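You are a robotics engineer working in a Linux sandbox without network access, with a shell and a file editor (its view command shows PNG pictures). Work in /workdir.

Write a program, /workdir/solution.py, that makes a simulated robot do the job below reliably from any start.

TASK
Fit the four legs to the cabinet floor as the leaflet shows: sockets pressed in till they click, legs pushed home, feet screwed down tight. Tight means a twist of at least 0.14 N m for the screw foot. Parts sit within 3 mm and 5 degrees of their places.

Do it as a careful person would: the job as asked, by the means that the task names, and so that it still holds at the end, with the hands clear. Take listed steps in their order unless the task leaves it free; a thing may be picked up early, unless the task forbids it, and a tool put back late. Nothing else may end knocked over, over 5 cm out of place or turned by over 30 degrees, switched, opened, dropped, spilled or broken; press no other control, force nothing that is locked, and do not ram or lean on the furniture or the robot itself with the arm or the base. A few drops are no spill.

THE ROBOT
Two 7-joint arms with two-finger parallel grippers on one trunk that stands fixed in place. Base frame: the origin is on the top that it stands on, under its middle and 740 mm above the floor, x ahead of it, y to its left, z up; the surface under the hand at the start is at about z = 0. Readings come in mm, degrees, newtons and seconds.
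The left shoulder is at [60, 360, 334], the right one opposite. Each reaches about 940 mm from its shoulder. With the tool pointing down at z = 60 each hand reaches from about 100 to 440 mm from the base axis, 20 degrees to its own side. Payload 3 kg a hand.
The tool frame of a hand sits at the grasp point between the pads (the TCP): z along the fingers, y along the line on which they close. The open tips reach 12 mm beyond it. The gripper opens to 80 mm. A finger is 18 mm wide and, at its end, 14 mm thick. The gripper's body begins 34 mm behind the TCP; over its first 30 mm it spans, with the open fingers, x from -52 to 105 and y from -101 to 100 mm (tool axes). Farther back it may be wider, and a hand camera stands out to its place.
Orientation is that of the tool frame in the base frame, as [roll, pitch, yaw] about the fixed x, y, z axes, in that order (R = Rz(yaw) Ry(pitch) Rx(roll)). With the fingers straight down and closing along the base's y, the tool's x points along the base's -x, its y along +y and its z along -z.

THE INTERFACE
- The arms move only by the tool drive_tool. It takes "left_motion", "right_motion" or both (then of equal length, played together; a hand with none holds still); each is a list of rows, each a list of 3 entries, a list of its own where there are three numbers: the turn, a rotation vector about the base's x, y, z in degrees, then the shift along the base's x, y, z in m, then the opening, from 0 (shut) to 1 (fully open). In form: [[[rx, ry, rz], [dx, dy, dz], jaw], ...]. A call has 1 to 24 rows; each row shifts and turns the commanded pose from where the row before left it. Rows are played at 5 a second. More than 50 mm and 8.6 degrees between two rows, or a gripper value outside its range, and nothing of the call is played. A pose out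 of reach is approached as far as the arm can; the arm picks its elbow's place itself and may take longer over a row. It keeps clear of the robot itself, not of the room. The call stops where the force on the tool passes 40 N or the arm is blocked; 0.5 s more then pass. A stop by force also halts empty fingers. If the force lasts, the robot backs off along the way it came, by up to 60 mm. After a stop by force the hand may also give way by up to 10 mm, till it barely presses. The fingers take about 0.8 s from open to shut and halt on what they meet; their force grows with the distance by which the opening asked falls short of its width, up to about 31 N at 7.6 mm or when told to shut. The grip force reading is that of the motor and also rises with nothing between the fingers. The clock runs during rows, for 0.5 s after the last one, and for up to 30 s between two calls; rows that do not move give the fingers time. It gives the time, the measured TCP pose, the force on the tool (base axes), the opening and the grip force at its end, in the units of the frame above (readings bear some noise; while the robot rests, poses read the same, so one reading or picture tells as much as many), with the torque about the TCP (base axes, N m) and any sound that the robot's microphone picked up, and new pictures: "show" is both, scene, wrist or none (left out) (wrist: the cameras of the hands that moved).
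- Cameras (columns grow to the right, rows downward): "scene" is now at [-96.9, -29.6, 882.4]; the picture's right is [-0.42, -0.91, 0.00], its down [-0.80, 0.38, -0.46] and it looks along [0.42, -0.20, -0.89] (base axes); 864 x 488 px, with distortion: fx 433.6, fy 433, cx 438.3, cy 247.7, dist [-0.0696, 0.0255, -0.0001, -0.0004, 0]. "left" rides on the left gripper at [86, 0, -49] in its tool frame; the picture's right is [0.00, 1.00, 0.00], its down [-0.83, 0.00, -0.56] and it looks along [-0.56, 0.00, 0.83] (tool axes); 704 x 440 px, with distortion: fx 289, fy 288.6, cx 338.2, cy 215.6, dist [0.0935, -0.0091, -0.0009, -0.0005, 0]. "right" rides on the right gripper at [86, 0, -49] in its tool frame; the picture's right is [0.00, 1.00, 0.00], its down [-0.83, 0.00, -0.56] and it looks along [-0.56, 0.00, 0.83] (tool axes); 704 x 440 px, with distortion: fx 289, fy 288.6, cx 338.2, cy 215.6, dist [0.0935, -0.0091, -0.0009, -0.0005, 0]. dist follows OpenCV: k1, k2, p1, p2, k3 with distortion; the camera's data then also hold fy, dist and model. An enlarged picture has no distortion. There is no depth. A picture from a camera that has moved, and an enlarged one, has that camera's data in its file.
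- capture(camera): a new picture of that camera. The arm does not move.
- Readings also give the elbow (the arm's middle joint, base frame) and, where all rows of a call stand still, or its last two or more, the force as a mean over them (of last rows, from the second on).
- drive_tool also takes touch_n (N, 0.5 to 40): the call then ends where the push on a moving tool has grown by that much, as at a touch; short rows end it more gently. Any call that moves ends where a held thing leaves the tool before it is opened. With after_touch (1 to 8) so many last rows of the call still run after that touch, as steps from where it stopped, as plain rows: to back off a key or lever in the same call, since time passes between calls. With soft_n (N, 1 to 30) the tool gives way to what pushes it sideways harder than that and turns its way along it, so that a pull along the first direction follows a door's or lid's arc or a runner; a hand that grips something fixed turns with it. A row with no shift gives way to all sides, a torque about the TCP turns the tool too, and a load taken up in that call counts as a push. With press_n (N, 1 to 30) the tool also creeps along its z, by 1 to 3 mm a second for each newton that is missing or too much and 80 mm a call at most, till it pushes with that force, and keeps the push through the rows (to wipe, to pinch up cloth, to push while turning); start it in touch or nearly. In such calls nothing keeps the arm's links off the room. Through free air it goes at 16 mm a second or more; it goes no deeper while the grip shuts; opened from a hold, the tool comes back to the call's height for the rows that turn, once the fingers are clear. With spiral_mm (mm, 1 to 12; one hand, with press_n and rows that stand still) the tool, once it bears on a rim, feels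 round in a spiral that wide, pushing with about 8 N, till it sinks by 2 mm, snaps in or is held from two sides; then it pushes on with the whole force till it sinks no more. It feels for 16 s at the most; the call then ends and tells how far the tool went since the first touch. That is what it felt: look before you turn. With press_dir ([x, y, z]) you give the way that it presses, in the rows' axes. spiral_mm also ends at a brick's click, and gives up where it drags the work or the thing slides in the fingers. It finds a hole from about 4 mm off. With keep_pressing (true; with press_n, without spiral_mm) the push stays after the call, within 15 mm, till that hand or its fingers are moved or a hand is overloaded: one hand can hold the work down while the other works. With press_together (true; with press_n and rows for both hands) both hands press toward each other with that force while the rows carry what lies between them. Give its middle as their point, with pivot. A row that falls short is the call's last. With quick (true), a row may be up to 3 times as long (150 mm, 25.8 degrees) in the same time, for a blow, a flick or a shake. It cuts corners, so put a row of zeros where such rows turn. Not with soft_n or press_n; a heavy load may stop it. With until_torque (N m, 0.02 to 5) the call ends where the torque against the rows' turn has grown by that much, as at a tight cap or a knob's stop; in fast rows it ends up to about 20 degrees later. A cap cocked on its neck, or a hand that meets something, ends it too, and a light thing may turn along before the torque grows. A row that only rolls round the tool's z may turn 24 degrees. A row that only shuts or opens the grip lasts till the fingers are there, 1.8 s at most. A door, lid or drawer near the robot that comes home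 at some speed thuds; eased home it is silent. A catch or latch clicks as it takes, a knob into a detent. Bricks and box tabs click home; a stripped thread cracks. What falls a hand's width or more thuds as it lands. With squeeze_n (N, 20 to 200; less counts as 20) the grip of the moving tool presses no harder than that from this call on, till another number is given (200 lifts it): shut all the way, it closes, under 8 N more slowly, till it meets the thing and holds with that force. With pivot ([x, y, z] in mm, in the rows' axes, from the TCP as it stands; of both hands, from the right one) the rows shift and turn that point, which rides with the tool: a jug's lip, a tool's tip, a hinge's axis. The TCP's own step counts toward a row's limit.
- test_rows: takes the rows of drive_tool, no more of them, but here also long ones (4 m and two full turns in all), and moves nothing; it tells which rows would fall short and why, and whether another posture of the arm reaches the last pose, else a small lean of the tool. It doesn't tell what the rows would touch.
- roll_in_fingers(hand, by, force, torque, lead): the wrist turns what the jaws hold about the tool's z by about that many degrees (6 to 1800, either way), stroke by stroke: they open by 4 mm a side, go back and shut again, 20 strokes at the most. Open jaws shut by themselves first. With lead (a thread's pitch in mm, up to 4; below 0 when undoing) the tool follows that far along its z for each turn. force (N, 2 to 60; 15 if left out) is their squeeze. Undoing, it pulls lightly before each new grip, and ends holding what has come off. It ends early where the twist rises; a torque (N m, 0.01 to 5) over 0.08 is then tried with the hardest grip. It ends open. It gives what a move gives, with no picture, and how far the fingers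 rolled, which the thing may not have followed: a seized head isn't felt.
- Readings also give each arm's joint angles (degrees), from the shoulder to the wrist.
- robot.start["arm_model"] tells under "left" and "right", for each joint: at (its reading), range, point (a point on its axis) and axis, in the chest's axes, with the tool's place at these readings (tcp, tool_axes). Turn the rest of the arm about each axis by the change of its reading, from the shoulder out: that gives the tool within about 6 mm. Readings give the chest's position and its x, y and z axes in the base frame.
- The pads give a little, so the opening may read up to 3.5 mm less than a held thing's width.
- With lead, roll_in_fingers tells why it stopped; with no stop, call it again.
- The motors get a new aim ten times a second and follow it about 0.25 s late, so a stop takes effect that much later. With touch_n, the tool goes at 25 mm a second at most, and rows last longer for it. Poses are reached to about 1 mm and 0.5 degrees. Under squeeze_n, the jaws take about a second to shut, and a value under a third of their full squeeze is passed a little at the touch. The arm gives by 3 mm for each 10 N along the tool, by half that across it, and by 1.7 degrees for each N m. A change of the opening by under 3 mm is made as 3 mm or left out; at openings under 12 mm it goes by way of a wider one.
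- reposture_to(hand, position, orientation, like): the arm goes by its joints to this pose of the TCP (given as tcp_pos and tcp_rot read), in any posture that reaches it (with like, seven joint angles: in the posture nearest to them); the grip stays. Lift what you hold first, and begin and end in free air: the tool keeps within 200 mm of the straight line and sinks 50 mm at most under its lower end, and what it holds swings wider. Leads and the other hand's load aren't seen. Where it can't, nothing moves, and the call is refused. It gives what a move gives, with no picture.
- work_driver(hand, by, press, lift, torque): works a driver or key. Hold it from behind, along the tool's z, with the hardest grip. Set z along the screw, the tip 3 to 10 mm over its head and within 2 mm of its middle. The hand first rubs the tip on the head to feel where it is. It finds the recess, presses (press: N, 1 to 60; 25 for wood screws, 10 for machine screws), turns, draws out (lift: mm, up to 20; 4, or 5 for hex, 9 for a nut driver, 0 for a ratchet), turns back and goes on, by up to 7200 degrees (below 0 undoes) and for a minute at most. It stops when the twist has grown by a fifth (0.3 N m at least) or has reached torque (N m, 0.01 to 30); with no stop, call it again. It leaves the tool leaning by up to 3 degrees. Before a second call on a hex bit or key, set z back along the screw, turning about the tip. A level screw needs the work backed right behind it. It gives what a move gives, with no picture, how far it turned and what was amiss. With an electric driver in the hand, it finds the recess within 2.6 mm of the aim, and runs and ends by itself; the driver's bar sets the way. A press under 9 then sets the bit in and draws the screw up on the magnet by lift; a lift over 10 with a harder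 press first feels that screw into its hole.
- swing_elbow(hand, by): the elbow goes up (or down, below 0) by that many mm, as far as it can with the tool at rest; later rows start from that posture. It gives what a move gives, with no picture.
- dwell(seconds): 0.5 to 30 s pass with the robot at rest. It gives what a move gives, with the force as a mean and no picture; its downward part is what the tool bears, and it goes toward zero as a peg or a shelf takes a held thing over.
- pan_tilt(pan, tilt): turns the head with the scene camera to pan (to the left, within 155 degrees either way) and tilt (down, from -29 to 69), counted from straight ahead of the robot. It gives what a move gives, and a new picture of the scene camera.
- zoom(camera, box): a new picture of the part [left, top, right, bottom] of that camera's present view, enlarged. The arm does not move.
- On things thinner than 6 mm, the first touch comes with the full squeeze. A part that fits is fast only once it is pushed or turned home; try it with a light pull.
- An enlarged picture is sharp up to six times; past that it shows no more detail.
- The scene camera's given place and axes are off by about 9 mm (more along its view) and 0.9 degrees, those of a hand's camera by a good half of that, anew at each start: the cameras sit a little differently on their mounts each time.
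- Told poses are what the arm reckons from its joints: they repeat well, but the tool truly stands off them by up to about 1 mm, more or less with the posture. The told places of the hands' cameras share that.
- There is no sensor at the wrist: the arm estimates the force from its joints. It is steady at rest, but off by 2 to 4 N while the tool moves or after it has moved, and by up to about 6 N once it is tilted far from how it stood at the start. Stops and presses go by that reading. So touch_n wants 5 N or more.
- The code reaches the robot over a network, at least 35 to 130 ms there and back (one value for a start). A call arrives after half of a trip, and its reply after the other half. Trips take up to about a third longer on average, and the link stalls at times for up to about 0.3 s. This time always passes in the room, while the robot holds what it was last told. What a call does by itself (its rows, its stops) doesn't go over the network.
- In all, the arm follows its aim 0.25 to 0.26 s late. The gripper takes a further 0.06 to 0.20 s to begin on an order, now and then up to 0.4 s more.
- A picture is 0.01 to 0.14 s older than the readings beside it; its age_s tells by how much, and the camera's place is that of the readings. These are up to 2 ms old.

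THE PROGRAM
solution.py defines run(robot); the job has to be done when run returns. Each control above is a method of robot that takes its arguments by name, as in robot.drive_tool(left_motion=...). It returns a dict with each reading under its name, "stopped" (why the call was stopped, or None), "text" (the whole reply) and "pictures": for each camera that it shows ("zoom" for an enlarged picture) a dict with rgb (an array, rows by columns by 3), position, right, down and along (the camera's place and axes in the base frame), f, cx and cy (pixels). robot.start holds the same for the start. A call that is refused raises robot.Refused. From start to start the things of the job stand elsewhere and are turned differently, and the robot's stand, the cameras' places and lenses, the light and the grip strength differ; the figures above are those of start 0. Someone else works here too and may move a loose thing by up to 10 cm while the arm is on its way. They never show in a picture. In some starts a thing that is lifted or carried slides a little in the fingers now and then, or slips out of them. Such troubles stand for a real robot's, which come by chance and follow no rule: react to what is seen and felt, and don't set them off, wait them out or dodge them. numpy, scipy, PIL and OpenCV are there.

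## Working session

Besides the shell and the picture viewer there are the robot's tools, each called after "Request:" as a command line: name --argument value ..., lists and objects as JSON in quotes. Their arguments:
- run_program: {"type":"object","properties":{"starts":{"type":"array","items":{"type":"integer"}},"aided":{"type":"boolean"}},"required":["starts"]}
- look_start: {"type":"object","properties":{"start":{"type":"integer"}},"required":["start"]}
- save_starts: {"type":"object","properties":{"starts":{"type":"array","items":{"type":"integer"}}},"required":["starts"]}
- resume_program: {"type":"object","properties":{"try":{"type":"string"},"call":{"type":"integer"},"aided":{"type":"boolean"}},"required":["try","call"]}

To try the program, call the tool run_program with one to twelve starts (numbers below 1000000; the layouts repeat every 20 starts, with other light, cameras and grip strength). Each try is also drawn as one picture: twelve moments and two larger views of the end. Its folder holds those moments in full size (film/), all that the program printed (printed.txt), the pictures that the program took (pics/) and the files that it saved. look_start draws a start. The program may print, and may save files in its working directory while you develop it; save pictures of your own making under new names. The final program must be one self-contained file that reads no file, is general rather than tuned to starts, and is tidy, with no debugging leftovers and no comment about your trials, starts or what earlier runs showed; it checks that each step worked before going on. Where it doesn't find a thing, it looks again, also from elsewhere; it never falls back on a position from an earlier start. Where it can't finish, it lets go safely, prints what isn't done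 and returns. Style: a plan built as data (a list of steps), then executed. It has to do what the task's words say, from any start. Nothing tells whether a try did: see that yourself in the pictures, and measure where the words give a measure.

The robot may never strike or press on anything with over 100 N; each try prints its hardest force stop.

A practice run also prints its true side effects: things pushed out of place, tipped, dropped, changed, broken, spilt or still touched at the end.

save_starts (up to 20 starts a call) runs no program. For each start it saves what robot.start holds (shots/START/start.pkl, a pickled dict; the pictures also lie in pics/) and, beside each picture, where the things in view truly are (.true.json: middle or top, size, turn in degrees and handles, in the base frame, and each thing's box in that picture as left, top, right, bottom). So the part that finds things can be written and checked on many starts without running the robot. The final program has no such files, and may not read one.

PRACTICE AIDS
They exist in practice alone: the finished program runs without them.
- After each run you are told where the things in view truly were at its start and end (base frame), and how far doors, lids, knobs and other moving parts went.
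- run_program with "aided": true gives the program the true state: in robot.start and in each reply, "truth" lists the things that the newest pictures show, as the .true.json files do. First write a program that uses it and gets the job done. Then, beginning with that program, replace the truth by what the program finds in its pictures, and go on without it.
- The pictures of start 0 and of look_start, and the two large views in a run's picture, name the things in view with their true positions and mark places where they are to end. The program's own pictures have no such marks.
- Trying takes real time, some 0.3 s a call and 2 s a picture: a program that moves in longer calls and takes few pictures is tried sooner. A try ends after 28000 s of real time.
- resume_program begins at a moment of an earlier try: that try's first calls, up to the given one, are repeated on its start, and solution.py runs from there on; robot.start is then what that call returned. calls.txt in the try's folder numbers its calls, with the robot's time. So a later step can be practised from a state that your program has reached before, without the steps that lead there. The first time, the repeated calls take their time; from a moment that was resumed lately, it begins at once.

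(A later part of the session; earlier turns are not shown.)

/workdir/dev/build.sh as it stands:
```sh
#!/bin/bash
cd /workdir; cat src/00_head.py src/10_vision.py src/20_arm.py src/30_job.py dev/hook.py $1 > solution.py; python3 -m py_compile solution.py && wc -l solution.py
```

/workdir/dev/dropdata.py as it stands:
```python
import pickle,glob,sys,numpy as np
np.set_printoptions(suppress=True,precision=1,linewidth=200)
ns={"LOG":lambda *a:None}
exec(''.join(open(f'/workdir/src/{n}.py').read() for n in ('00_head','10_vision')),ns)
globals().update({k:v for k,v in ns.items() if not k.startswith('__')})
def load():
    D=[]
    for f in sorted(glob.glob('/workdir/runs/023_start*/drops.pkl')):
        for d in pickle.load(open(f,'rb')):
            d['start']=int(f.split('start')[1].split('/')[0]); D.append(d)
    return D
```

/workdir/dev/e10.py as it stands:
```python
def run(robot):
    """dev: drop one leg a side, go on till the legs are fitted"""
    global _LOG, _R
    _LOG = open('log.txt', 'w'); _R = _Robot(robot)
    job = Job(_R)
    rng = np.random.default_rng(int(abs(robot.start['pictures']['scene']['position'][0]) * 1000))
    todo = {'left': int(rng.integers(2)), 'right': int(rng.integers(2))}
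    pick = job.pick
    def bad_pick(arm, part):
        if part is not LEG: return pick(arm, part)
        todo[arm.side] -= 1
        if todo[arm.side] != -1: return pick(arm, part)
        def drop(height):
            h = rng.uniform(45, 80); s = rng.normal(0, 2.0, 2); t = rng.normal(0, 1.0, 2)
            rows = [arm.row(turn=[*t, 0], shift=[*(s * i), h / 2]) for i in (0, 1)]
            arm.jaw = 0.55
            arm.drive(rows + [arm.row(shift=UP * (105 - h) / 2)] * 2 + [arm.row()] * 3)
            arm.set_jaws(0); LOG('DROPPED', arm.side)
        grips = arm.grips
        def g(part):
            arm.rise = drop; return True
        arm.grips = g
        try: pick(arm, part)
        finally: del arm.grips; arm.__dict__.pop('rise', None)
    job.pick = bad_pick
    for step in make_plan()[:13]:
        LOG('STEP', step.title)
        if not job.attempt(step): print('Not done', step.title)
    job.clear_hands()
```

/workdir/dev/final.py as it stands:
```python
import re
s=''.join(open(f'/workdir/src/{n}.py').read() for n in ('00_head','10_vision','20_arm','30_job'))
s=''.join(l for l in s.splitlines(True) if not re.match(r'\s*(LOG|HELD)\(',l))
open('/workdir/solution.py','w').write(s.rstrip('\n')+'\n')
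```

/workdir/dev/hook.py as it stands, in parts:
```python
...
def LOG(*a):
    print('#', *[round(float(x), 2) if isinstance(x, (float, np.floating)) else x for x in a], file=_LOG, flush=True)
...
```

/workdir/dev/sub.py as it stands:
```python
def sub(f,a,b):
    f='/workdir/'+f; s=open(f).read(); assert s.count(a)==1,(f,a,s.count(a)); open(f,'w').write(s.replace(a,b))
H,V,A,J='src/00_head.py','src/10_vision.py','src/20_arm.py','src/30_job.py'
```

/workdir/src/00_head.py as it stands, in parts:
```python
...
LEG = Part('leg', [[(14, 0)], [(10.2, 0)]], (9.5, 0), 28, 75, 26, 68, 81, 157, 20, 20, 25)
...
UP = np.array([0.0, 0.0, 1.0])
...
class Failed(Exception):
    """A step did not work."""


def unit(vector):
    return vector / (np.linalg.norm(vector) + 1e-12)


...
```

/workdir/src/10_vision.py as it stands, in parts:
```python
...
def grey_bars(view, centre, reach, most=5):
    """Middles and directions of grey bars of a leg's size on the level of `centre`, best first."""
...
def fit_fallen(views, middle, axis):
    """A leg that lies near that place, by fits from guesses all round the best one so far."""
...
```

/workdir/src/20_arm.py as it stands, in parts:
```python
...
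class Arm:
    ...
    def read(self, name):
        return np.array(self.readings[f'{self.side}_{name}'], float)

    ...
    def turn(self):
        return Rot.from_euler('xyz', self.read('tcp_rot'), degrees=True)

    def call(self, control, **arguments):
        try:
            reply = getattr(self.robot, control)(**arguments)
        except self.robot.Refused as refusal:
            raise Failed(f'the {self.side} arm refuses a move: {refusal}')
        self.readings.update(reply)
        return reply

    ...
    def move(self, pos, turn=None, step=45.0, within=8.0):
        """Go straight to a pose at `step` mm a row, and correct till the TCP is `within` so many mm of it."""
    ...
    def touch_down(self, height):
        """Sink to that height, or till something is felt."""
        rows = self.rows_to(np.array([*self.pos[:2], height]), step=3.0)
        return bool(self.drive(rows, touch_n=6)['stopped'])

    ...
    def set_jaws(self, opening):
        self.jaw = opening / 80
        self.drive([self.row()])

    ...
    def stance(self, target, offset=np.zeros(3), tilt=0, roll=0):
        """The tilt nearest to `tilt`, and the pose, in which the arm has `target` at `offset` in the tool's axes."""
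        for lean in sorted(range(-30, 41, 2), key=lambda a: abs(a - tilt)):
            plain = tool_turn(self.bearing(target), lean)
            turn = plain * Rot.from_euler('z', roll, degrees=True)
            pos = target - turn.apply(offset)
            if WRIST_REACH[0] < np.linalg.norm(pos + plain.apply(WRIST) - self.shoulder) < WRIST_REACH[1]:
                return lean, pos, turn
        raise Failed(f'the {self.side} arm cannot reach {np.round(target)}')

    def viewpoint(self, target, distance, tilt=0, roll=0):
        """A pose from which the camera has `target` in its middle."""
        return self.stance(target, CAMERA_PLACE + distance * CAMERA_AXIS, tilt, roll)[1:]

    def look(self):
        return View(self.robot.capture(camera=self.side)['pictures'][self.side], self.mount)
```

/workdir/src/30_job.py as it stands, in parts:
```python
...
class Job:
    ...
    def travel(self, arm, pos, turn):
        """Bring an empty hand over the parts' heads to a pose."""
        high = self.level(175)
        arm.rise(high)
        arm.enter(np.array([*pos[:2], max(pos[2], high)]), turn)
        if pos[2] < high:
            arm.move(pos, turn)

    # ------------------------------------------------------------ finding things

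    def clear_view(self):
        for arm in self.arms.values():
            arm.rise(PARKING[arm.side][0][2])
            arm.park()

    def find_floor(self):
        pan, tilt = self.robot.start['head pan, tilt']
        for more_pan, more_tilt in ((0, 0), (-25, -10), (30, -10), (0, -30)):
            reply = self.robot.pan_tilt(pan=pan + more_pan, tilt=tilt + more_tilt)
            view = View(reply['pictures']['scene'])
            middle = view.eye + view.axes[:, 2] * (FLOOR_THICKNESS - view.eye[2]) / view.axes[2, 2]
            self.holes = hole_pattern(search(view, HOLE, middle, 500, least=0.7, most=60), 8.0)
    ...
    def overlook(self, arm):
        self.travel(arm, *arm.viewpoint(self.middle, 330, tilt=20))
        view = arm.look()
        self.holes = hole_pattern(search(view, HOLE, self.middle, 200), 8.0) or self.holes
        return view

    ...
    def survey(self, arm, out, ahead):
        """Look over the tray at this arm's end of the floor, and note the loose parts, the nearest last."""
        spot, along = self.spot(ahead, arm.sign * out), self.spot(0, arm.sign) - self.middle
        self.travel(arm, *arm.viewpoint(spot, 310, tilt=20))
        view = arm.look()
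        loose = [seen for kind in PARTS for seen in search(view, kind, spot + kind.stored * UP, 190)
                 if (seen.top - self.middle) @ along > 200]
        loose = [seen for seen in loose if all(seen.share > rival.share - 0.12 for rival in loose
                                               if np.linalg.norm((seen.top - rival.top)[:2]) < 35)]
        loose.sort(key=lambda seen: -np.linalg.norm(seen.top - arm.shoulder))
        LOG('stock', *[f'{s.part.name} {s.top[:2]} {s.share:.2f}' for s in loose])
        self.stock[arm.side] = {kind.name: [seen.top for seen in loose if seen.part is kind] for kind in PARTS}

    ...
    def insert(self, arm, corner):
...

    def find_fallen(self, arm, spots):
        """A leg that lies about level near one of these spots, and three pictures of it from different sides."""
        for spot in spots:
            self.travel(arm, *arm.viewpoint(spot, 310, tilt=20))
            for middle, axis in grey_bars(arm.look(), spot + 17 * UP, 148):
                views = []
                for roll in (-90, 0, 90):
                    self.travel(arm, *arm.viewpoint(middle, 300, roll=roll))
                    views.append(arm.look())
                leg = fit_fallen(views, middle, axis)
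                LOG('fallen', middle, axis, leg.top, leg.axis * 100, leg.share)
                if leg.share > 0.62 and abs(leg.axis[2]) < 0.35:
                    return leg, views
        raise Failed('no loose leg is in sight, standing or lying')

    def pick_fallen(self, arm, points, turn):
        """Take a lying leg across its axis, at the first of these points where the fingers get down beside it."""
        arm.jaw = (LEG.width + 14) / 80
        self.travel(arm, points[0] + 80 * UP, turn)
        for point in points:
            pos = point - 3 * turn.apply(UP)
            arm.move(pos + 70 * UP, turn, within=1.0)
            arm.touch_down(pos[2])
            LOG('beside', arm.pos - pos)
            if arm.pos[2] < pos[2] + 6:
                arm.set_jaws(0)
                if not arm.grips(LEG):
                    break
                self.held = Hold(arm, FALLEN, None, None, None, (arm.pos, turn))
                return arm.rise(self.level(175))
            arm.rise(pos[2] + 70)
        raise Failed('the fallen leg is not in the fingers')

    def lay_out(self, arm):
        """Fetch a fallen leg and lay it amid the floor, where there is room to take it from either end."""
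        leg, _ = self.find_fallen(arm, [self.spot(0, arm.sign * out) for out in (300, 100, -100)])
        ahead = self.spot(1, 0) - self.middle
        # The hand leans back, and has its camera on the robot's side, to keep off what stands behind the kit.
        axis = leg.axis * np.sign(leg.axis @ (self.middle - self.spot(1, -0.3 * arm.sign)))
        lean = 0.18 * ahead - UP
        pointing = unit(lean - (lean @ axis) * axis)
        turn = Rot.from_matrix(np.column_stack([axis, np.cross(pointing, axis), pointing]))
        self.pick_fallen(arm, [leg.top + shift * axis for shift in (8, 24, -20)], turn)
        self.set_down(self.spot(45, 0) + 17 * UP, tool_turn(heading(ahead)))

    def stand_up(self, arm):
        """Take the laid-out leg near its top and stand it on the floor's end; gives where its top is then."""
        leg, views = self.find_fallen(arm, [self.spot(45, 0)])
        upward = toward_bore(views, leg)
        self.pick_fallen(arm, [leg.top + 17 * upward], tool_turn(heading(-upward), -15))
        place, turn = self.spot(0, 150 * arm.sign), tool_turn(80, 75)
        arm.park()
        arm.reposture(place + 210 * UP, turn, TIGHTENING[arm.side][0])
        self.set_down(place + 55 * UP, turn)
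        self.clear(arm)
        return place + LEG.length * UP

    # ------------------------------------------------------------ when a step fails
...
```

```bash
cd /workdir && python3 dev/final.py; for s in 40 41 42 43 44 45; do echo "== $s"; grep -E "^# (DROPPED|fallen|beside|end|FAILED|raised leg)|REFUSED" runs/025_start$s/log.txt | cut -c1-150 | awk '/fallen/ && $NF<0.5 {n++; next} {if(n){print "  ("n" false)"; n=0}; print}'; done; cat runs/025*/log.txt | grep "^# raised" | awk '{gsub(/[\[\]]/," "); print $3, $NF}' | sort | awk '{a[$1]=a[$1]" "$2} END{for(k in a)print k, a[k]}'
```

```text
== 40
# raised leg [-1.   0.7  1.9]
# DROPPED left
# FAILED the leg slipped out of the fingers
# raised leg [-1.4  1.3  2.9]
  (5 false)
219 reposture_to REFUSED it found no way there; nothing moved
# FAILED the left arm refuses a move: it found no way there; nothing moved
  (3 false)
# fallen [192.3 -65.5  48.5] [0. 1. 0.] [190.9 -94.6  30.8] [ -0.6 100.   -0.7] 0.51
  (2 false)
270 reposture_to REFUSED it found no way there; nothing moved
# FAILED the left arm refuses a move: it found no way there; nothing moved
  (6 false)
321 reposture_to REFUSED it found no way there; nothing moved
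# FAILED the left arm refuses a move: it found no way there; nothing moved
# raised leg [-0.6  0.4  1.1]
# raised leg [-0.7  0.2  1.2]
# DROPPED right
# FAILED the leg slipped out of the fingers
# raised leg [-0.7  0.2  1.2]
== 41
# raised leg [-1.7  0.9  2.9]
# raised leg [-1.8  1.3  3.2]
# DROPPED left
# FAILED the leg slipped out of the fingers
# fallen [487.3  63.9  48.3] [0.5 0.9 0. ] [483.6  61.   49.6] [54.3 84.   2.3] 0.81
# beside [-0.  -0.7  1.6]
# fallen [ 422.8 -224.1   48.3] [1. 0. 0.] [ 424.5 -225.6   43.8] [100.    1.7   1.9] 0.89
# end [1. 0. 0.] 0.73
# end [-1. -0. -0.] 0.85
# beside [-0.2 -0.5  0.7]
# raised leg [-0.8  1.2  2.1]
# raised leg [-1.4  0.3  2. ]
# raised leg [-1.   0.5  1.6]
# DROPPED right
# FAILED the leg slipped out of the fingers
# fallen [ 469.8 -538.2   48.3] [-0.3  0.9  0. ] [ 465.9 -543.5   50.2] [-34.9  93.7   0.1] 0.74
# beside [ 0.  -0.1  0.7]
# fallen [ 422.6 -230.5   48.3] [1. 0. 0.] [ 422.8 -230.3   44.5] [100.    0.2   0.6] 0.87
# end [1. 0. 0.] 0.9
# end [-1. -0. -0.] 0.55
# beside [0.  0.1 0.2]
# raised leg [-0.3 -0.3  0.5]
== 42
# raised leg [-1.2  0.8  2.3]
# raised leg [-1.   0.9  2.2]
# DROPPED left
# FAILED the leg slipped out of the fingers
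# fallen [411.4  16.   48.8] [0.9 0.5 0. ] [403.4  14.7  50.1] [82.7 56.2 -0.9] 0.84
# beside [ 0.6 -0.3  0.8]
# fallen [ 376.  -216.3   48.8] [1. 0. 0.] [ 375.1 -219.1   45.2] [100.   -0.1  -0.3] 0.85
# end [ 1. -0. -0.] 0.85
# end [-1.  0.  0.] 0.62
# beside [ 0.1 -0.8  0.4]
# raised leg [-0.2  0.4  0.7]
# raised leg [-0.7  0.4  1.2]
# raised leg [-0.9  0.4  1.6]
# DROPPED right
# FAILED the leg slipped out of the fingers
  (2 false)
# fallen [ 367.5 -489.9   48.8] [0. 1. 0.] [ 376.  -483.2   35.1] [  0.2 100.    0.1] 0.59
  (6 false)
# fallen [ 317.6 -223.9   48.8] [0. 1. 0.] [ 320.5 -234.1   43.8] [  1.2 100.   -0.3] 0.61
  (1 false)
# fallen [ 317.8 -231.9   48.8] [0. 1. 0.] [ 320.4 -234.1   43.5] [  1.  100.   -0.6] 0.59
  (2 false)
# fallen [365.8 -41.9  48.8] [1. 0. 0.] [354.7 -45.   47.9] [100.    1.6  -1.8] 0.52
# FAILED no loose leg is in sight, standing or lying
  (1 false)
# fallen [ 367.5 -487.9   48.8] [0. 1. 0.] [ 376.2 -483.1   35.1] [  0.4 100.   -2. ] 0.58
  (6 false)
# fallen [ 315.6 -241.9   48.8] [0.2 1.  0. ] [ 319.5 -227.7   30.3] [  0.2 100.    2.1] 0.63
466 reposture_to REFUSED it found no way there; nothing moved
# FAILED the right arm refuses a move: it found no way there; nothing moved
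== 43
# raised leg [-0.5  0.3  0.9]
# raised leg [-0.3  0.2  0.6]
# DROPPED left
# FAILED the leg slipped out of the fingers
# fallen [439.1  -2.3  48.2] [-0.5  0.9  0. ] [437.    1.1  49.3] [-50.   86.6   0.7] 0.74
# beside [-0.1 -0.5  0.9]
# fallen [ 373.5 -228.3   48.2] [1. 0. 0.] [ 373.2 -229.    44.2] [100.    0.6   0.9] 0.9
# end [1. 0. 0.] 0.73
# end [-1. -0. -0.] 0.86
# beside [0.1 0.5 0.1]
# raised leg [ 0.1 -0.2 -0.4]
# raised leg [-1.4  0.5  2.1]
# raised leg [-0.9  0.5  1.4]
# DROPPED right
# FAILED the leg slipped out of the fingers
# fallen [ 416.3 -610.5   48.2] [0.2 1.  0. ] [ 415.8 -603.2   50.7] [26.1 96.5 -0.9] 0.8
# beside [-0.1 -0.3  0.3]
# fallen [ 373.4 -202.8   48.2] [1. 0. 0.] [ 374.4 -204.8   44.3] [100.    0.3   0.4] 0.9
# end [1. 0. 0.] 0.9
# end [-1. -0. -0.] 0.68
# beside [-0.   0.1  0.5]
# raised leg [-0.2 -0.3  0.5]
== 44
# raised leg [-1.4  0.8  2.3]
# DROPPED left
# FAILED the leg slipped out of the fingers
# raised leg [-1.2  1.   2.2]
  (1 false)
# fallen [487.6 -68.1  48.2] [0. 1. 0.] [485.7 -81.1  63. ] [  0.1 100.   -0.6] 0.54
  (4 false)
# fallen [ 368.4 -216.1   48.2] [0. 1. 0.] [ 371.3 -232.5   23.3] [  0.4 100.    1.9] 0.63
# beside [ 0.7  0.  23. ]
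# beside [-0.  -0.3 22.8]
# beside [ 0.4 -0.3 23.7]
# FAILED the fallen leg is not in the fingers
  (1 false)
# fallen [487.6 -66.1  48.2] [0. 1. 0.] [485.7 -91.3  62.4] [  0.2 100.    0.1] 0.53
  (4 false)
# fallen [ 368.4 -208.1   48.2] [0. 1. 0.] [ 366.4 -233.    31. ] [  0.9 100.    0.4] 0.59
  (1 false)
300 reposture_to REFUSED it found no way there; nothing moved
# FAILED the left arm refuses a move: it found no way there; nothing moved
  (1 false)
# fallen [487.6 -68.1  48.2] [0. 1. 0.] [485.7 -80.8  62.7] [  0.1 100.   -0.2] 0.56
  (4 false)
# fallen [ 368.4 -210.1   48.2] [0. 1. 0.] [ 369.6 -226.3   36.6] [ 1.6 99.9  3.6] 0.51
  (1 false)
363 reposture_to REFUSED it found no way there; nothing moved
# FAILED the left arm refuses a move: it found no way there; nothing moved
# raised leg [-1.7  0.9  3. ]
# DROPPED right
# FAILED the leg slipped out of the fingers
# raised leg [-1.4  0.5  2.4]
# fallen [ 457.3 -574.4   48.2] [-1.   0.2  0. ] [ 448.7 -573.2   49.6] [-99.3  11.4   1.3] 0.75
# beside [ 0.3 -0.5  0.5]
# fallen [ 423.7 -228.6   48.2] [1. 0. 0.] [ 423.2 -227.1   45.1] [100.   -0.2  -0.7] 0.93
# end [ 1. -0. -0.] 0.91
# end [-1.  0.  0.] 0.54
# beside [ 0.1 -0.4  0.6]
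# raised leg [-0.7 -0.6  1.6]
== 45
# raised leg [-1.9  1.2  3.3]
# DROPPED left
# FAILED the leg slipped out of the fingers
# raised leg [-1.7  1.4  3.2]
  (6 false)
219 reposture_to REFUSED it found no way there; nothing moved
# FAILED the left arm refuses a move: it found no way there; nothing moved
  (6 false)
270 reposture_to REFUSED it found no way there; nothing moved
# FAILED the left arm refuses a move: it found no way there; nothing moved
  (2 false)
# fallen [439.6 -66.6  48.4] [0. 1. 0.] [437.7 -78.7  62. ] [ -0.4 100.   -0.2] 0.56
  (3 false)
321 reposture_to REFUSED it found no way there; nothing moved
# FAILED the left arm refuses a move: it found no way there; nothing moved
# raised leg [-1.4  0.5  2.1]
# DROPPED right
# FAILED the leg slipped out of the fingers
# raised leg [-0.8  0.5  1.3]
  (5 false)
# fallen [ 316.5 -238.4   48.4] [0. 1. 0.] [ 318.2 -231.    22.1] [-0.1 99.9 -5. ] 0.56
  (4 false)
# fallen [ 318.3 -230.4   48.4] [0. 1. 0.] [ 321.3 -232.1   41.8] [  0.6 100.    0. ] 0.6
  (2 false)
# FAILED no loose leg is in sight, standing or lying
  (6 false)
# fallen [ 316.5 -238.4   48.4] [0. 1. 0.] [ 318.2 -231.3   21.6] [-0.5 99.9 -3.7] 0.56
  (3 false)
# fallen [ 318.3 -230.4   48.4] [0. 1. 0.] [ 321.4 -232.4   42.2] [  1.4 100.    0.2] 0.59
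  (2 false)
# FAILED no loose leg is in sight, standing or lying
  (6 false)
# fallen [ 316.5 -238.4   48.4] [0. 1. 0.] [ 318.4 -231.4   21.5] [  0.1 100.   -1.4] 0.56
  (3 false)
# fallen [ 318.3 -230.4   48.4] [0. 1. 0.] [ 321.3 -232.7   42.4] [  1.5 100.    0.4] 0.57
  (2 false)
# FAILED no loose leg is in sight, standing or lying
socket  -0. -0.2 -0.4 0. 0. 0.1 0.1 0.2 0.2 0.3 0.4 0.5 0.5 0.6 0.8 0.8 0.8 0.9 1.2 1.6 2.1 2.4 3. 3.4
leg  -0.4 0.5 0.5 0.6 0.7 0.9 1.1 1.2 1.2 1.2 1.3 1.4 1.6 1.6 1.6 1.9 2. 2.1 2.1 2.1 2.2 2.2 2.3 2.3 2.4 2.9 2.9 3. 3.2 3.2 3.3
```

```bash
cd /workdir && grep -B4 "REFUSED" runs/025_start4[024]/log.txt | cut -c1-220 | head -40; cat > dev/dd6.py <<'EOF'
from dropdata import *
from PIL import Image
import re,json
tiles=[]
for d in sorted(glob.glob('/workdir/runs/025*')):
    L=open(d+'/log.txt').read().split('\n')
    for i,l in enumerate(L):
        if l.startswith('# end') and L[i-1].startswith('# fallen'):
            caps=[x.split() for x in L[:i] if re.match(r'\d+ capture',x)][-3:]
            for c in caps:
                im=Image.open(f'{d}/pics/{int(c[0]):03d}_{c[2]}.png')
                tiles.append(im.crop((288,166,388,266)).resize((300,300),Image.BICUBIC))
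M=Image.new('RGB',(1800,300*((len(tiles)+5)//6)))
for i,im in enumerate(tiles): M.paste(im,(i%6*300,i//6*300))
M.save('/tmp/ends.png')
EOF
python3 dev/dd6.py
```

```text
runs/025_start40/log.txt-216 capture left
runs/025_start40/log.txt-# fallen [410.3 168.5  48.5] [1. 0. 0.] [425.2 174.8  35. ] [100.   -0.5   1.6] 0.41
runs/025_start40/log.txt-217 repos L 0  t 301.8 [315.6, -114.5, 256.0] [180.0, -19.9, 118.3] F [0.4, -0.4, 0.3] Tz -0.12 w 41.9 q [ 59  14   2 108   0  77   0]
runs/025_start40/log.txt-218 capture left leg [251.0, -96.0, 74.0] y-114.0 t0; socket [251.0, -96.0, 38.0] y-101.0 t0; socket [391.0, -96.0, 39.0] y46.0 t0;
runs/025_start40/log.txt:219 reposture_to REFUSED it found no way there; nothing moved
--
runs/025_start40/log.txt-267 capture left
runs/025_start40/log.txt-268 repos L 0  t 388.6 [512.6, -211.5, 247.8] [180.0, 0.1, 31.7] F [1.5, -2.8, 2.0] Tz -0.2 w 58.0 q [ 50  37   2  77  -1  66 -96]
runs/025_start40/log.txt-269 capture left
runs/025_start40/log.txt-# fallen [ 441.5 -255.5   48.5] [0. 1. 0.] [ 441.5 -288.4   49.4] [ -0.4 100.   -0.1] 0.36
runs/025_start40/log.txt:270 reposture_to REFUSED it found no way there; nothing moved
--
runs/025_start40/log.txt-318 capture left
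runs/025_start40/log.txt-319 repos L 0  t 475.2 [513.8, -209.5, 247.2] [-179.8, 0.0, 32.2] F [0.1, 0.0, 0.9] Tz -0.07 w 74.1 q [ 49  37   3  77  -2  66 -95]
runs/025_start40/log.txt-320 capture left
runs/025_start40/log.txt-# fallen [ 443.5 -253.5   48.5] [0. 1. 0.] [ 452.6 -245.3   30. ] [ -0.6 100.    0.3] 0.39
runs/025_start40/log.txt:321 reposture_to REFUSED it found no way there; nothing moved
--
runs/025_start42/log.txt-463 capture right
runs/025_start42/log.txt-464 repos R 0  t 758.5 [281.1, -166.6, 247.5] [179.9, 0.0, 114.9] F [0.9, -1.7, 0.4] Tz 0.01 w 60.5 q [ 20 -44  24 169  20  55  91]
runs/025_start42/log.txt-465 capture right socket [251.0, -96.0, 39.0] y-102.0 t0; leg [250.0, -96.0, 75.0] y-124.0 t0;
runs/025_start42/log.txt-# fallen [ 315.6 -241.9   48.8] [0.2 1.  0. ] [ 319.5 -227.7   30.3] [  0.2 100.    2.1] 0.63
runs/025_start42/log.txt:466 reposture_to REFUSED it found no way there; nothing moved
--
runs/025_start44/log.txt-297 capture left
runs/025_start44/log.txt-298 repos L 0  t 462.3 [556.0, -204.7, 246.5] [-180.0, 0.0, 34.9] F [-1.4, 0.0, -0.4] Tz -0.12 w 58.2 q [ 47  43   3  68  -2  70 -96]
runs/025_start44/log.txt-299 capture left
runs/025_start44/log.txt-# fallen [ 488.4 -252.1   48.2] [0. 1. 0.] [ 488.3 -274.8   65.8] [  0.1 100.   -0.7] 0.37
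runs/025_start44/log.txt:300 reposture_to REFUSED it found no way there; nothing moved
--
runs/025_start44/log.txt-360 capture left
runs/025_start44/log.txt-361 repos L 0  t 573.9 [557.5, -206.5, 246.9] [-180.0, 0.1, 35.0] F [-0.9, 0.8, -0.6] Tz -0.01 w 74.2 q [ 47  43   2  67  -2  70 -96]
runs/025_start44/log.txt-362 capture left
runs/025_start44/log.txt-# fallen [ 490.4 -254.1   48.2] [0. 1. 0.] [ 493.9 -224.1   44.8] [-1.7 99.9  3.5] 0.36
runs/025_start44/log.txt:363 reposture_to REFUSED it found no way there; nothing movedTraceback (most recent call last):
  File "/workdir/dev/dd6.py", line 11, in <module>
    im=Image.open(f'{d}/pics/{int(c[0]):03d}_{c[2]}.png')
    fp = builtins.open(filename, "rb")
FileNotFoundError: [Errno 2] No such file or directory: '/workdir/runs/025_start41/pics/204_left.png'
```

View /tmp/ends.png

```text
The path /tmp/ends.png does not exist. Please provide a valid path.
```

```bash
cd /workdir && ls runs/025_start41/pics | grep png | tr '\n' ' '; echo; grep -n "capture" runs/025_start41/log.txt | awk '{print $1}' | cut -d: -f2 | tr '\n' ' '; grep -A12 "beside \[-0.  -0.7  1.6\]" runs/025_start41/log.txt | cut -c1-200;  grep -A16 "beside \[-0.2 -0.5  0.7\]" runs/025_start41/log.txt | cut -c1-260
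```

```text
000_left.png 000_right.png 000_scene.png 006_scene.png 008_left.png 015_left.png 017_left.png 020_left.png 022_left.png 025_left.png 027_left.png 032_right.png 035_right.png 037_right.png 039_right.png 042_right.png 045_right.png 048_right.png 052_right.png 062_right.png 074_right.png 079_right.png 088_right.png 105_right.png 110_left.png 113_left.png 122_left.png 133_left.png 138_left.png 146_left.png 160_left.png 164_left.png 172_left.png 188_left.png 191_left.png 200_left.png 205_left.png 207_left.png 209_left.png 212_left.png 214_left.png 216_left.png 218_left.png 221_left.png 237_left.png 239_left.png 241_left.png 243_left.png 263_left.png 271_left.png 282_left.png 286_right.png 289_right.png 296_right.png 307_right.png 310_right.png 319_right.png 324_right.png 326_right.png 328_right.png 330_right.png 332_right.png 335_right.png 337_right.png 339_right.png 355_left.png 357_left.png 359_left.png 362_left.png 381_right.png 388_right.png 401_right.png 
7 12 14 16 18 20 22 26 28 30 32 34 36 39 42 50 60 64 72 86 90 93 100 110 114 121 133 137 144 158 161 169 174 176 178 180 182 184 186 188 202 204 206 208 226 233 244 247 250 257 267 270 278 283 285 287 289 291 293 295 297 312 314 316 318 336 343 355 # beside [-0.  -0.7  1.6]
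193 drive L 1  t 266.3 [478.7, 53.8, 54.0] [-171.4, 1.3, -122.9] F [1.2, -0.5, 1.4] Tz 0.01 w 26.4 q [ 42  25  -5 138   1   9  93]
194 drive L 6  t 268.1 [478.8, 54.2, 206.1] [-171.4, 1.3, -122.9] F [-0.5, 0.0, -0.5] Tz -0.03 w 26.4 q [ 44   3  -8 139  -3  30  96]
195 drive L 8  t 270.3 [415.0, -226.0, 206.1] [179.9, -0.1, -179.8] F [-0.1, 0.0, -1.4] Tz -0.11 w 26.4 q [52 31  8 93 -5 56 62]
196 drive L 6  t 272.1 [415.5, -226.2, 78.3] [179.9, 0.0, -179.8] F [-0.4, -0.5, -1.6] Tz 0.01 w 26.4 q [53 43  6 94 -6 43 63]
197 drive L 15 {'touch_n': 6} t 275.1 [415.4, -226.4, 49.6] [179.9, 0.0, -179.8] F [0.3, -0.4, 0.1] Tz -0.03 w 26.4 q [53 46  6 93 -7 41 63] stopped in row 12 (left hand): the force on the tool change
198 drive L 1  t 276.1 [415.4, -226.4, 49.6] [179.9, 0.0, -179.8] F [0.4, -0.2, -0.2] Tz -0.01 w 43.5 q [53 46  6 93 -7 41 63]
199 drive L 4  t 277.5 [414.4, -226.1, 104.4] [179.9, 0.0, -179.8] F [0.5, -0.4, -1.9] Tz 0.05 w 43.5 q [53 40  7 95 -6 46 63]
200 drive L 4  t 278.9 [414.9, -225.5, 206.5] [179.9, 0.0, -179.8] F [0.0, 0.6, -1.2] Tz 0.0 w 43.5 q [52 31  8 93 -5 56 62]
201 repos L 0  t 281.1 [407.8, -215.8, 256.1] [180.0, -19.8, 121.1] F [-0.7, -0.8, -0.6] Tz -0.07 w 43.5 q [58 41  2 67 -1 92  0]
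202 capture left leg [425.0, -224.0, 45.0] y91.0 t90;
203 repos L 0  t 284.2 [352.4, -267.7, 247.0] [179.9, -0.3, -148.1] F [-0.5, 0.0, -1.4] Tz 0.01 w 43.5 q [ 86  32 -26  89  16  62  88]
204 capture left leg [425.0, -224.0, 45.0] y91.0 t90;
# beside [-0.2 -0.5  0.7]
213 drive L 1  t 301.6 [442.1, -225.8, 47.7] [179.7, 14.8, 0.8] F [0.4, 0.0, 0.9] Tz -0.06 w 27.0 q [  44   54   14   80    1   56 -127]
214 drive L 6  t 303.4 [441.6, -225.0, 205.9] [179.7, 14.8, 0.8] F [0.6, -1.0, -2.0] Tz -0.04 w 27.0 q [  42   40   16   79    3   70 -125]
215 repos L 0  t 307.2 [350.3, 380.1, 360.2] [179.8, -0.1, 179.8] F [-1.0, -1.0, -1.6] Tz 0.08 w 27.0 q [ -5 -50   1 157   0  73  -4]
216 repos L 0  t 311.1 [369.1, -76.6, 240.8] [-180.0, -74.8, -99.9] F [0.3, 1.3, -2.5] Tz -0.27 w 27.0 q [ 53   4 -12 142 108  62  33]
217 drive L 2  t 312.1 [369.9, -75.3, 241.8] [179.4, -75.3, -99.3] F [0.4, 0.5, -2.3] Tz -0.28 w 27.0 q [ 52   4 -12 143 108  62  33]
218 drive L 6  t 313.9 [369.5, -76.8, 116.1] [-179.5, -74.9, -100.7] F [-1.1, 0.8, -3.1] Tz -0.18 w 27.0 q [ 50  24 -10 137 115  70  19]
219 drive L 14 {'touch_n': 6} t 316.8 [369.4, -77.6, 86.4] [-179.4, -74.9, -100.7] F [0.1, 1.6, -1.3] Tz -0.19 w 27.0 q [ 49  30 -10 135 116  72  16] stopped in row 12 (left hand): the force on the tool changed by as much as was asked; the commanded pose now l
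220 drive L 1  t 317.8 [370.0, -76.5, 86.5] [-179.5, -74.9, -100.7] F [-0.4, 1.7, -1.8] Tz -0.21 w 44.1 q [ 49  30 -10 135 116  72  16]
221 drive L 4  t 319.2 [378.5, -24.7, 101.1] [-179.4, -74.9, -100.7] F [0.7, 1.0, -2.7] Tz -0.34 w 44.1 q [ 45  25 -12 140 110  74  16]
222 drive L 5  t 320.8 [378.4, -24.1, 206.0] [-179.5, -74.9, -100.7] F [-0.3, 1.4, -3.5] Tz -0.23 w 44.1 q [ 45   7 -12 146 104  68  28]
223 repos L 0  t 324.0 [350.0, 380.1, 359.9] [-179.9, 0.1, 179.9] F [1.1, -1.5, -1.5] Tz 0.03 w 44.1 q [ -4 -50   0 157   0  73  -4]
224 repos L 0  t 326.4 [366.8, -73.5, 206.1] [-180.0, -0.1, 125.4] F [-1.1, 0.2, -2.5] Tz -0.04 w 44.1 q [ 53   7   2 130   0  43   0]
225 drive L 2  t 327.4 [367.6, -71.5, 189.7] [-180.0, 0.0, 125.4] F [-0.5, -0.6, -0.7] Tz -0.06 w 44.1 q [ 53   9   2 131   0  41   0]
226 capture left leg [370.0, -80.0, 69.0] y59.0 t0; leg [300.0, -96.0, 75.0] y-126.0 t0; socket [300.0, -96.0, 39.0] y-106.0 t0;
# sight leg [369.5 -76.1 106.3] [369.7 -76.8 106.3] 0.32
# raised leg [-0.8  1.2  2.1]
```

```bash
cd /workdir && cat > dev/dd6.py <<'EOF'
from dropdata import *
from PIL import Image
import re,json
tiles=[]
for d in sorted(glob.glob('/workdir/runs/025*')):
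    L=open(d+'/log.txt').read().split('\n')
    P=[f for f in sorted(glob.glob(d+'/pics/*.png')) if '/000_' not in f and 'scene' not in f]
    for i,l in enumerate(L):
        if l.startswith('# end') and L[i-1].startswith('# fallen'):
            n=len([x for x in L[:i] if re.match(r'\d+ capture',x)])
            for f in P[n-3:n]:
                tiles.append(Image.open(f).crop((288,166,388,266)).resize((300,300),Image.BICUBIC))
M=Image.new('RGB',(1800,300*((len(tiles)+5)//6)))
for i,im in enumerate(tiles): M.paste(im,(i%6*300,i//6*300))
M.save('/tmp/ends.png')
EOF
python3 dev/dd6.py
```

```text
(no output)
```

View /tmp/ends.png

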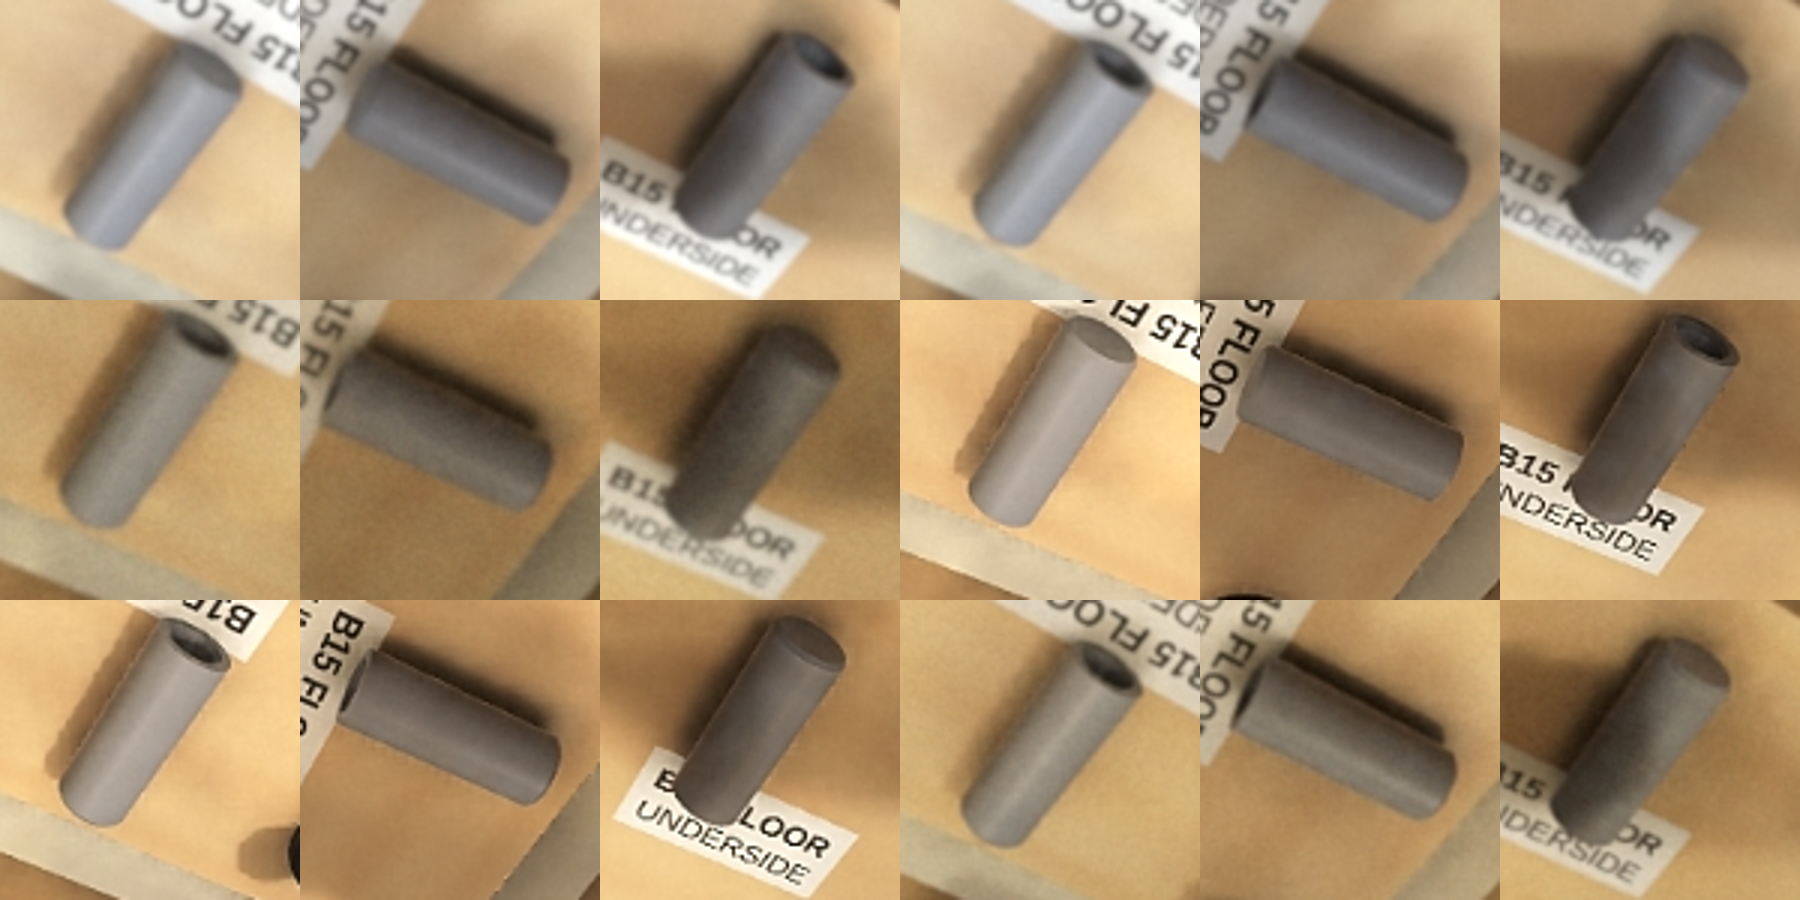

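```bash
cd /workdir && cat > /tmp/ed.py <<'EOF'
import sys; sys.path.insert(0,'/workdir/dev')
from sub import *
sub(H,'''    """A step did not work."""
''','''    """A step did not work."""


class OutOfReach(Failed):
    """A move could not be made, and nothing has moved."""
''')
sub(A,"raise Failed(f'the {self.side} arm refuses a move: {refusal}')","raise OutOfReach(f'the {self.side} arm refuses a move: {refusal}')")
sub(A,"raise Failed(f'the {self.side} arm cannot reach {np.round(target)}')","raise OutOfReach(f'the {self.side} arm cannot reach {np.round(target)}')")
sub(J,'''    # ------------------------------------------------------------ finding things
''','''    # ------------------------------------------------------------ finding things

    def look_at(self, arm, target, distance, tilt=0, roll=0):
        self.travel(arm, *arm.viewpoint(target, distance, tilt, roll))
        return arm.look()
''')
sub(J,'''        self.travel(arm, *arm.viewpoint(self.middle, 330, tilt=20))
        view = arm.look()
''','''        view = self.look_at(arm, self.middle, 330, tilt=20)
''')
sub(J,'''        self.travel(arm, *arm.viewpoint(spot, 310, tilt=20))
        view = arm.look()
        loose''','''        view = self.look_at(arm, spot, 310, tilt=20)
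        loose''')
s=open('/workdir/'+J).read()
a=s.index('    def find_fallen'); b=s.index('    def pick_fallen')
s=s[:a]+'''    def find_fallen(self, arm, spots, distance):
        """A leg that lies about level near one of these spots, and three pictures of it from that distance."""
        for spot in spots:
            overview = self.look_at(arm, spot, 310, tilt=20)
            for middle, axis in grey_bars(overview, spot + 17 * UP, 148):
                if fit_fallen([overview], middle, axis).share < 0.62:
                    continue
                with suppress(OutOfReach):
                    views = [self.look_at(arm, middle, distance, roll=roll) for roll in (-90, 0, 90)]
                    leg = fit_fallen(views, middle, axis)
                    LOG('fallen', middle, axis, leg.top, leg.axis * 100, leg.share)
                    if leg.share > 0.67 and abs(leg.axis[2]) < 0.35:
                        return leg, views
        raise Failed('no loose leg is in sight, standing or lying')

'''+s[b:]
open('/workdir/'+J,'w').write(s)
sub(J,"for out in (300, 100, -100)])","for out in (300, 100, -100)], 300)")
sub(J,"[self.spot(45, 0)])","[self.spot(45, 0)], 210)")
sub(J,"        return place + LEG.length * UP\n","        return place + 3 * turn.apply(UP) + LEG.length * UP\n")
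EOF
python3 /tmp/ed.py && python3 - <<'EOF'
s=open('/workdir/dev/e10.py').read()
s=s.replace('''            h = rng.uniform(45, 80)''','''            if arm.side == 'left' and MODE:
                p = arm.pos; d = np.array([0, -45 if p[1] > 80 else 45, 0]) * (1 if False else 1)
                if todo['first'] : d = np.array([0, 25 if p[1] > 80 else -25, 0]) * 1.3
                arm.move(p + 25 * UP); arm.move(p + 25 * UP + d, within=1); arm.touch_down(p[2]); arm.set_jaws(44); arm.move(arm.pos + 90 * UP)
                arm.set_jaws(0); LOG('STOOD', arm.side); return
            h = rng.uniform(45, 80)''')
s=s.replace("    pick = job.pick\n","    pick = job.pick; MODE = rng.random() < 0.4; todo['first'] = todo['left'] == 0\n")
open('/workdir/dev/e10.py','w').write(s)
EOF
dev/build.sh dev/e10.py
```

```text
1017 solution.py
```

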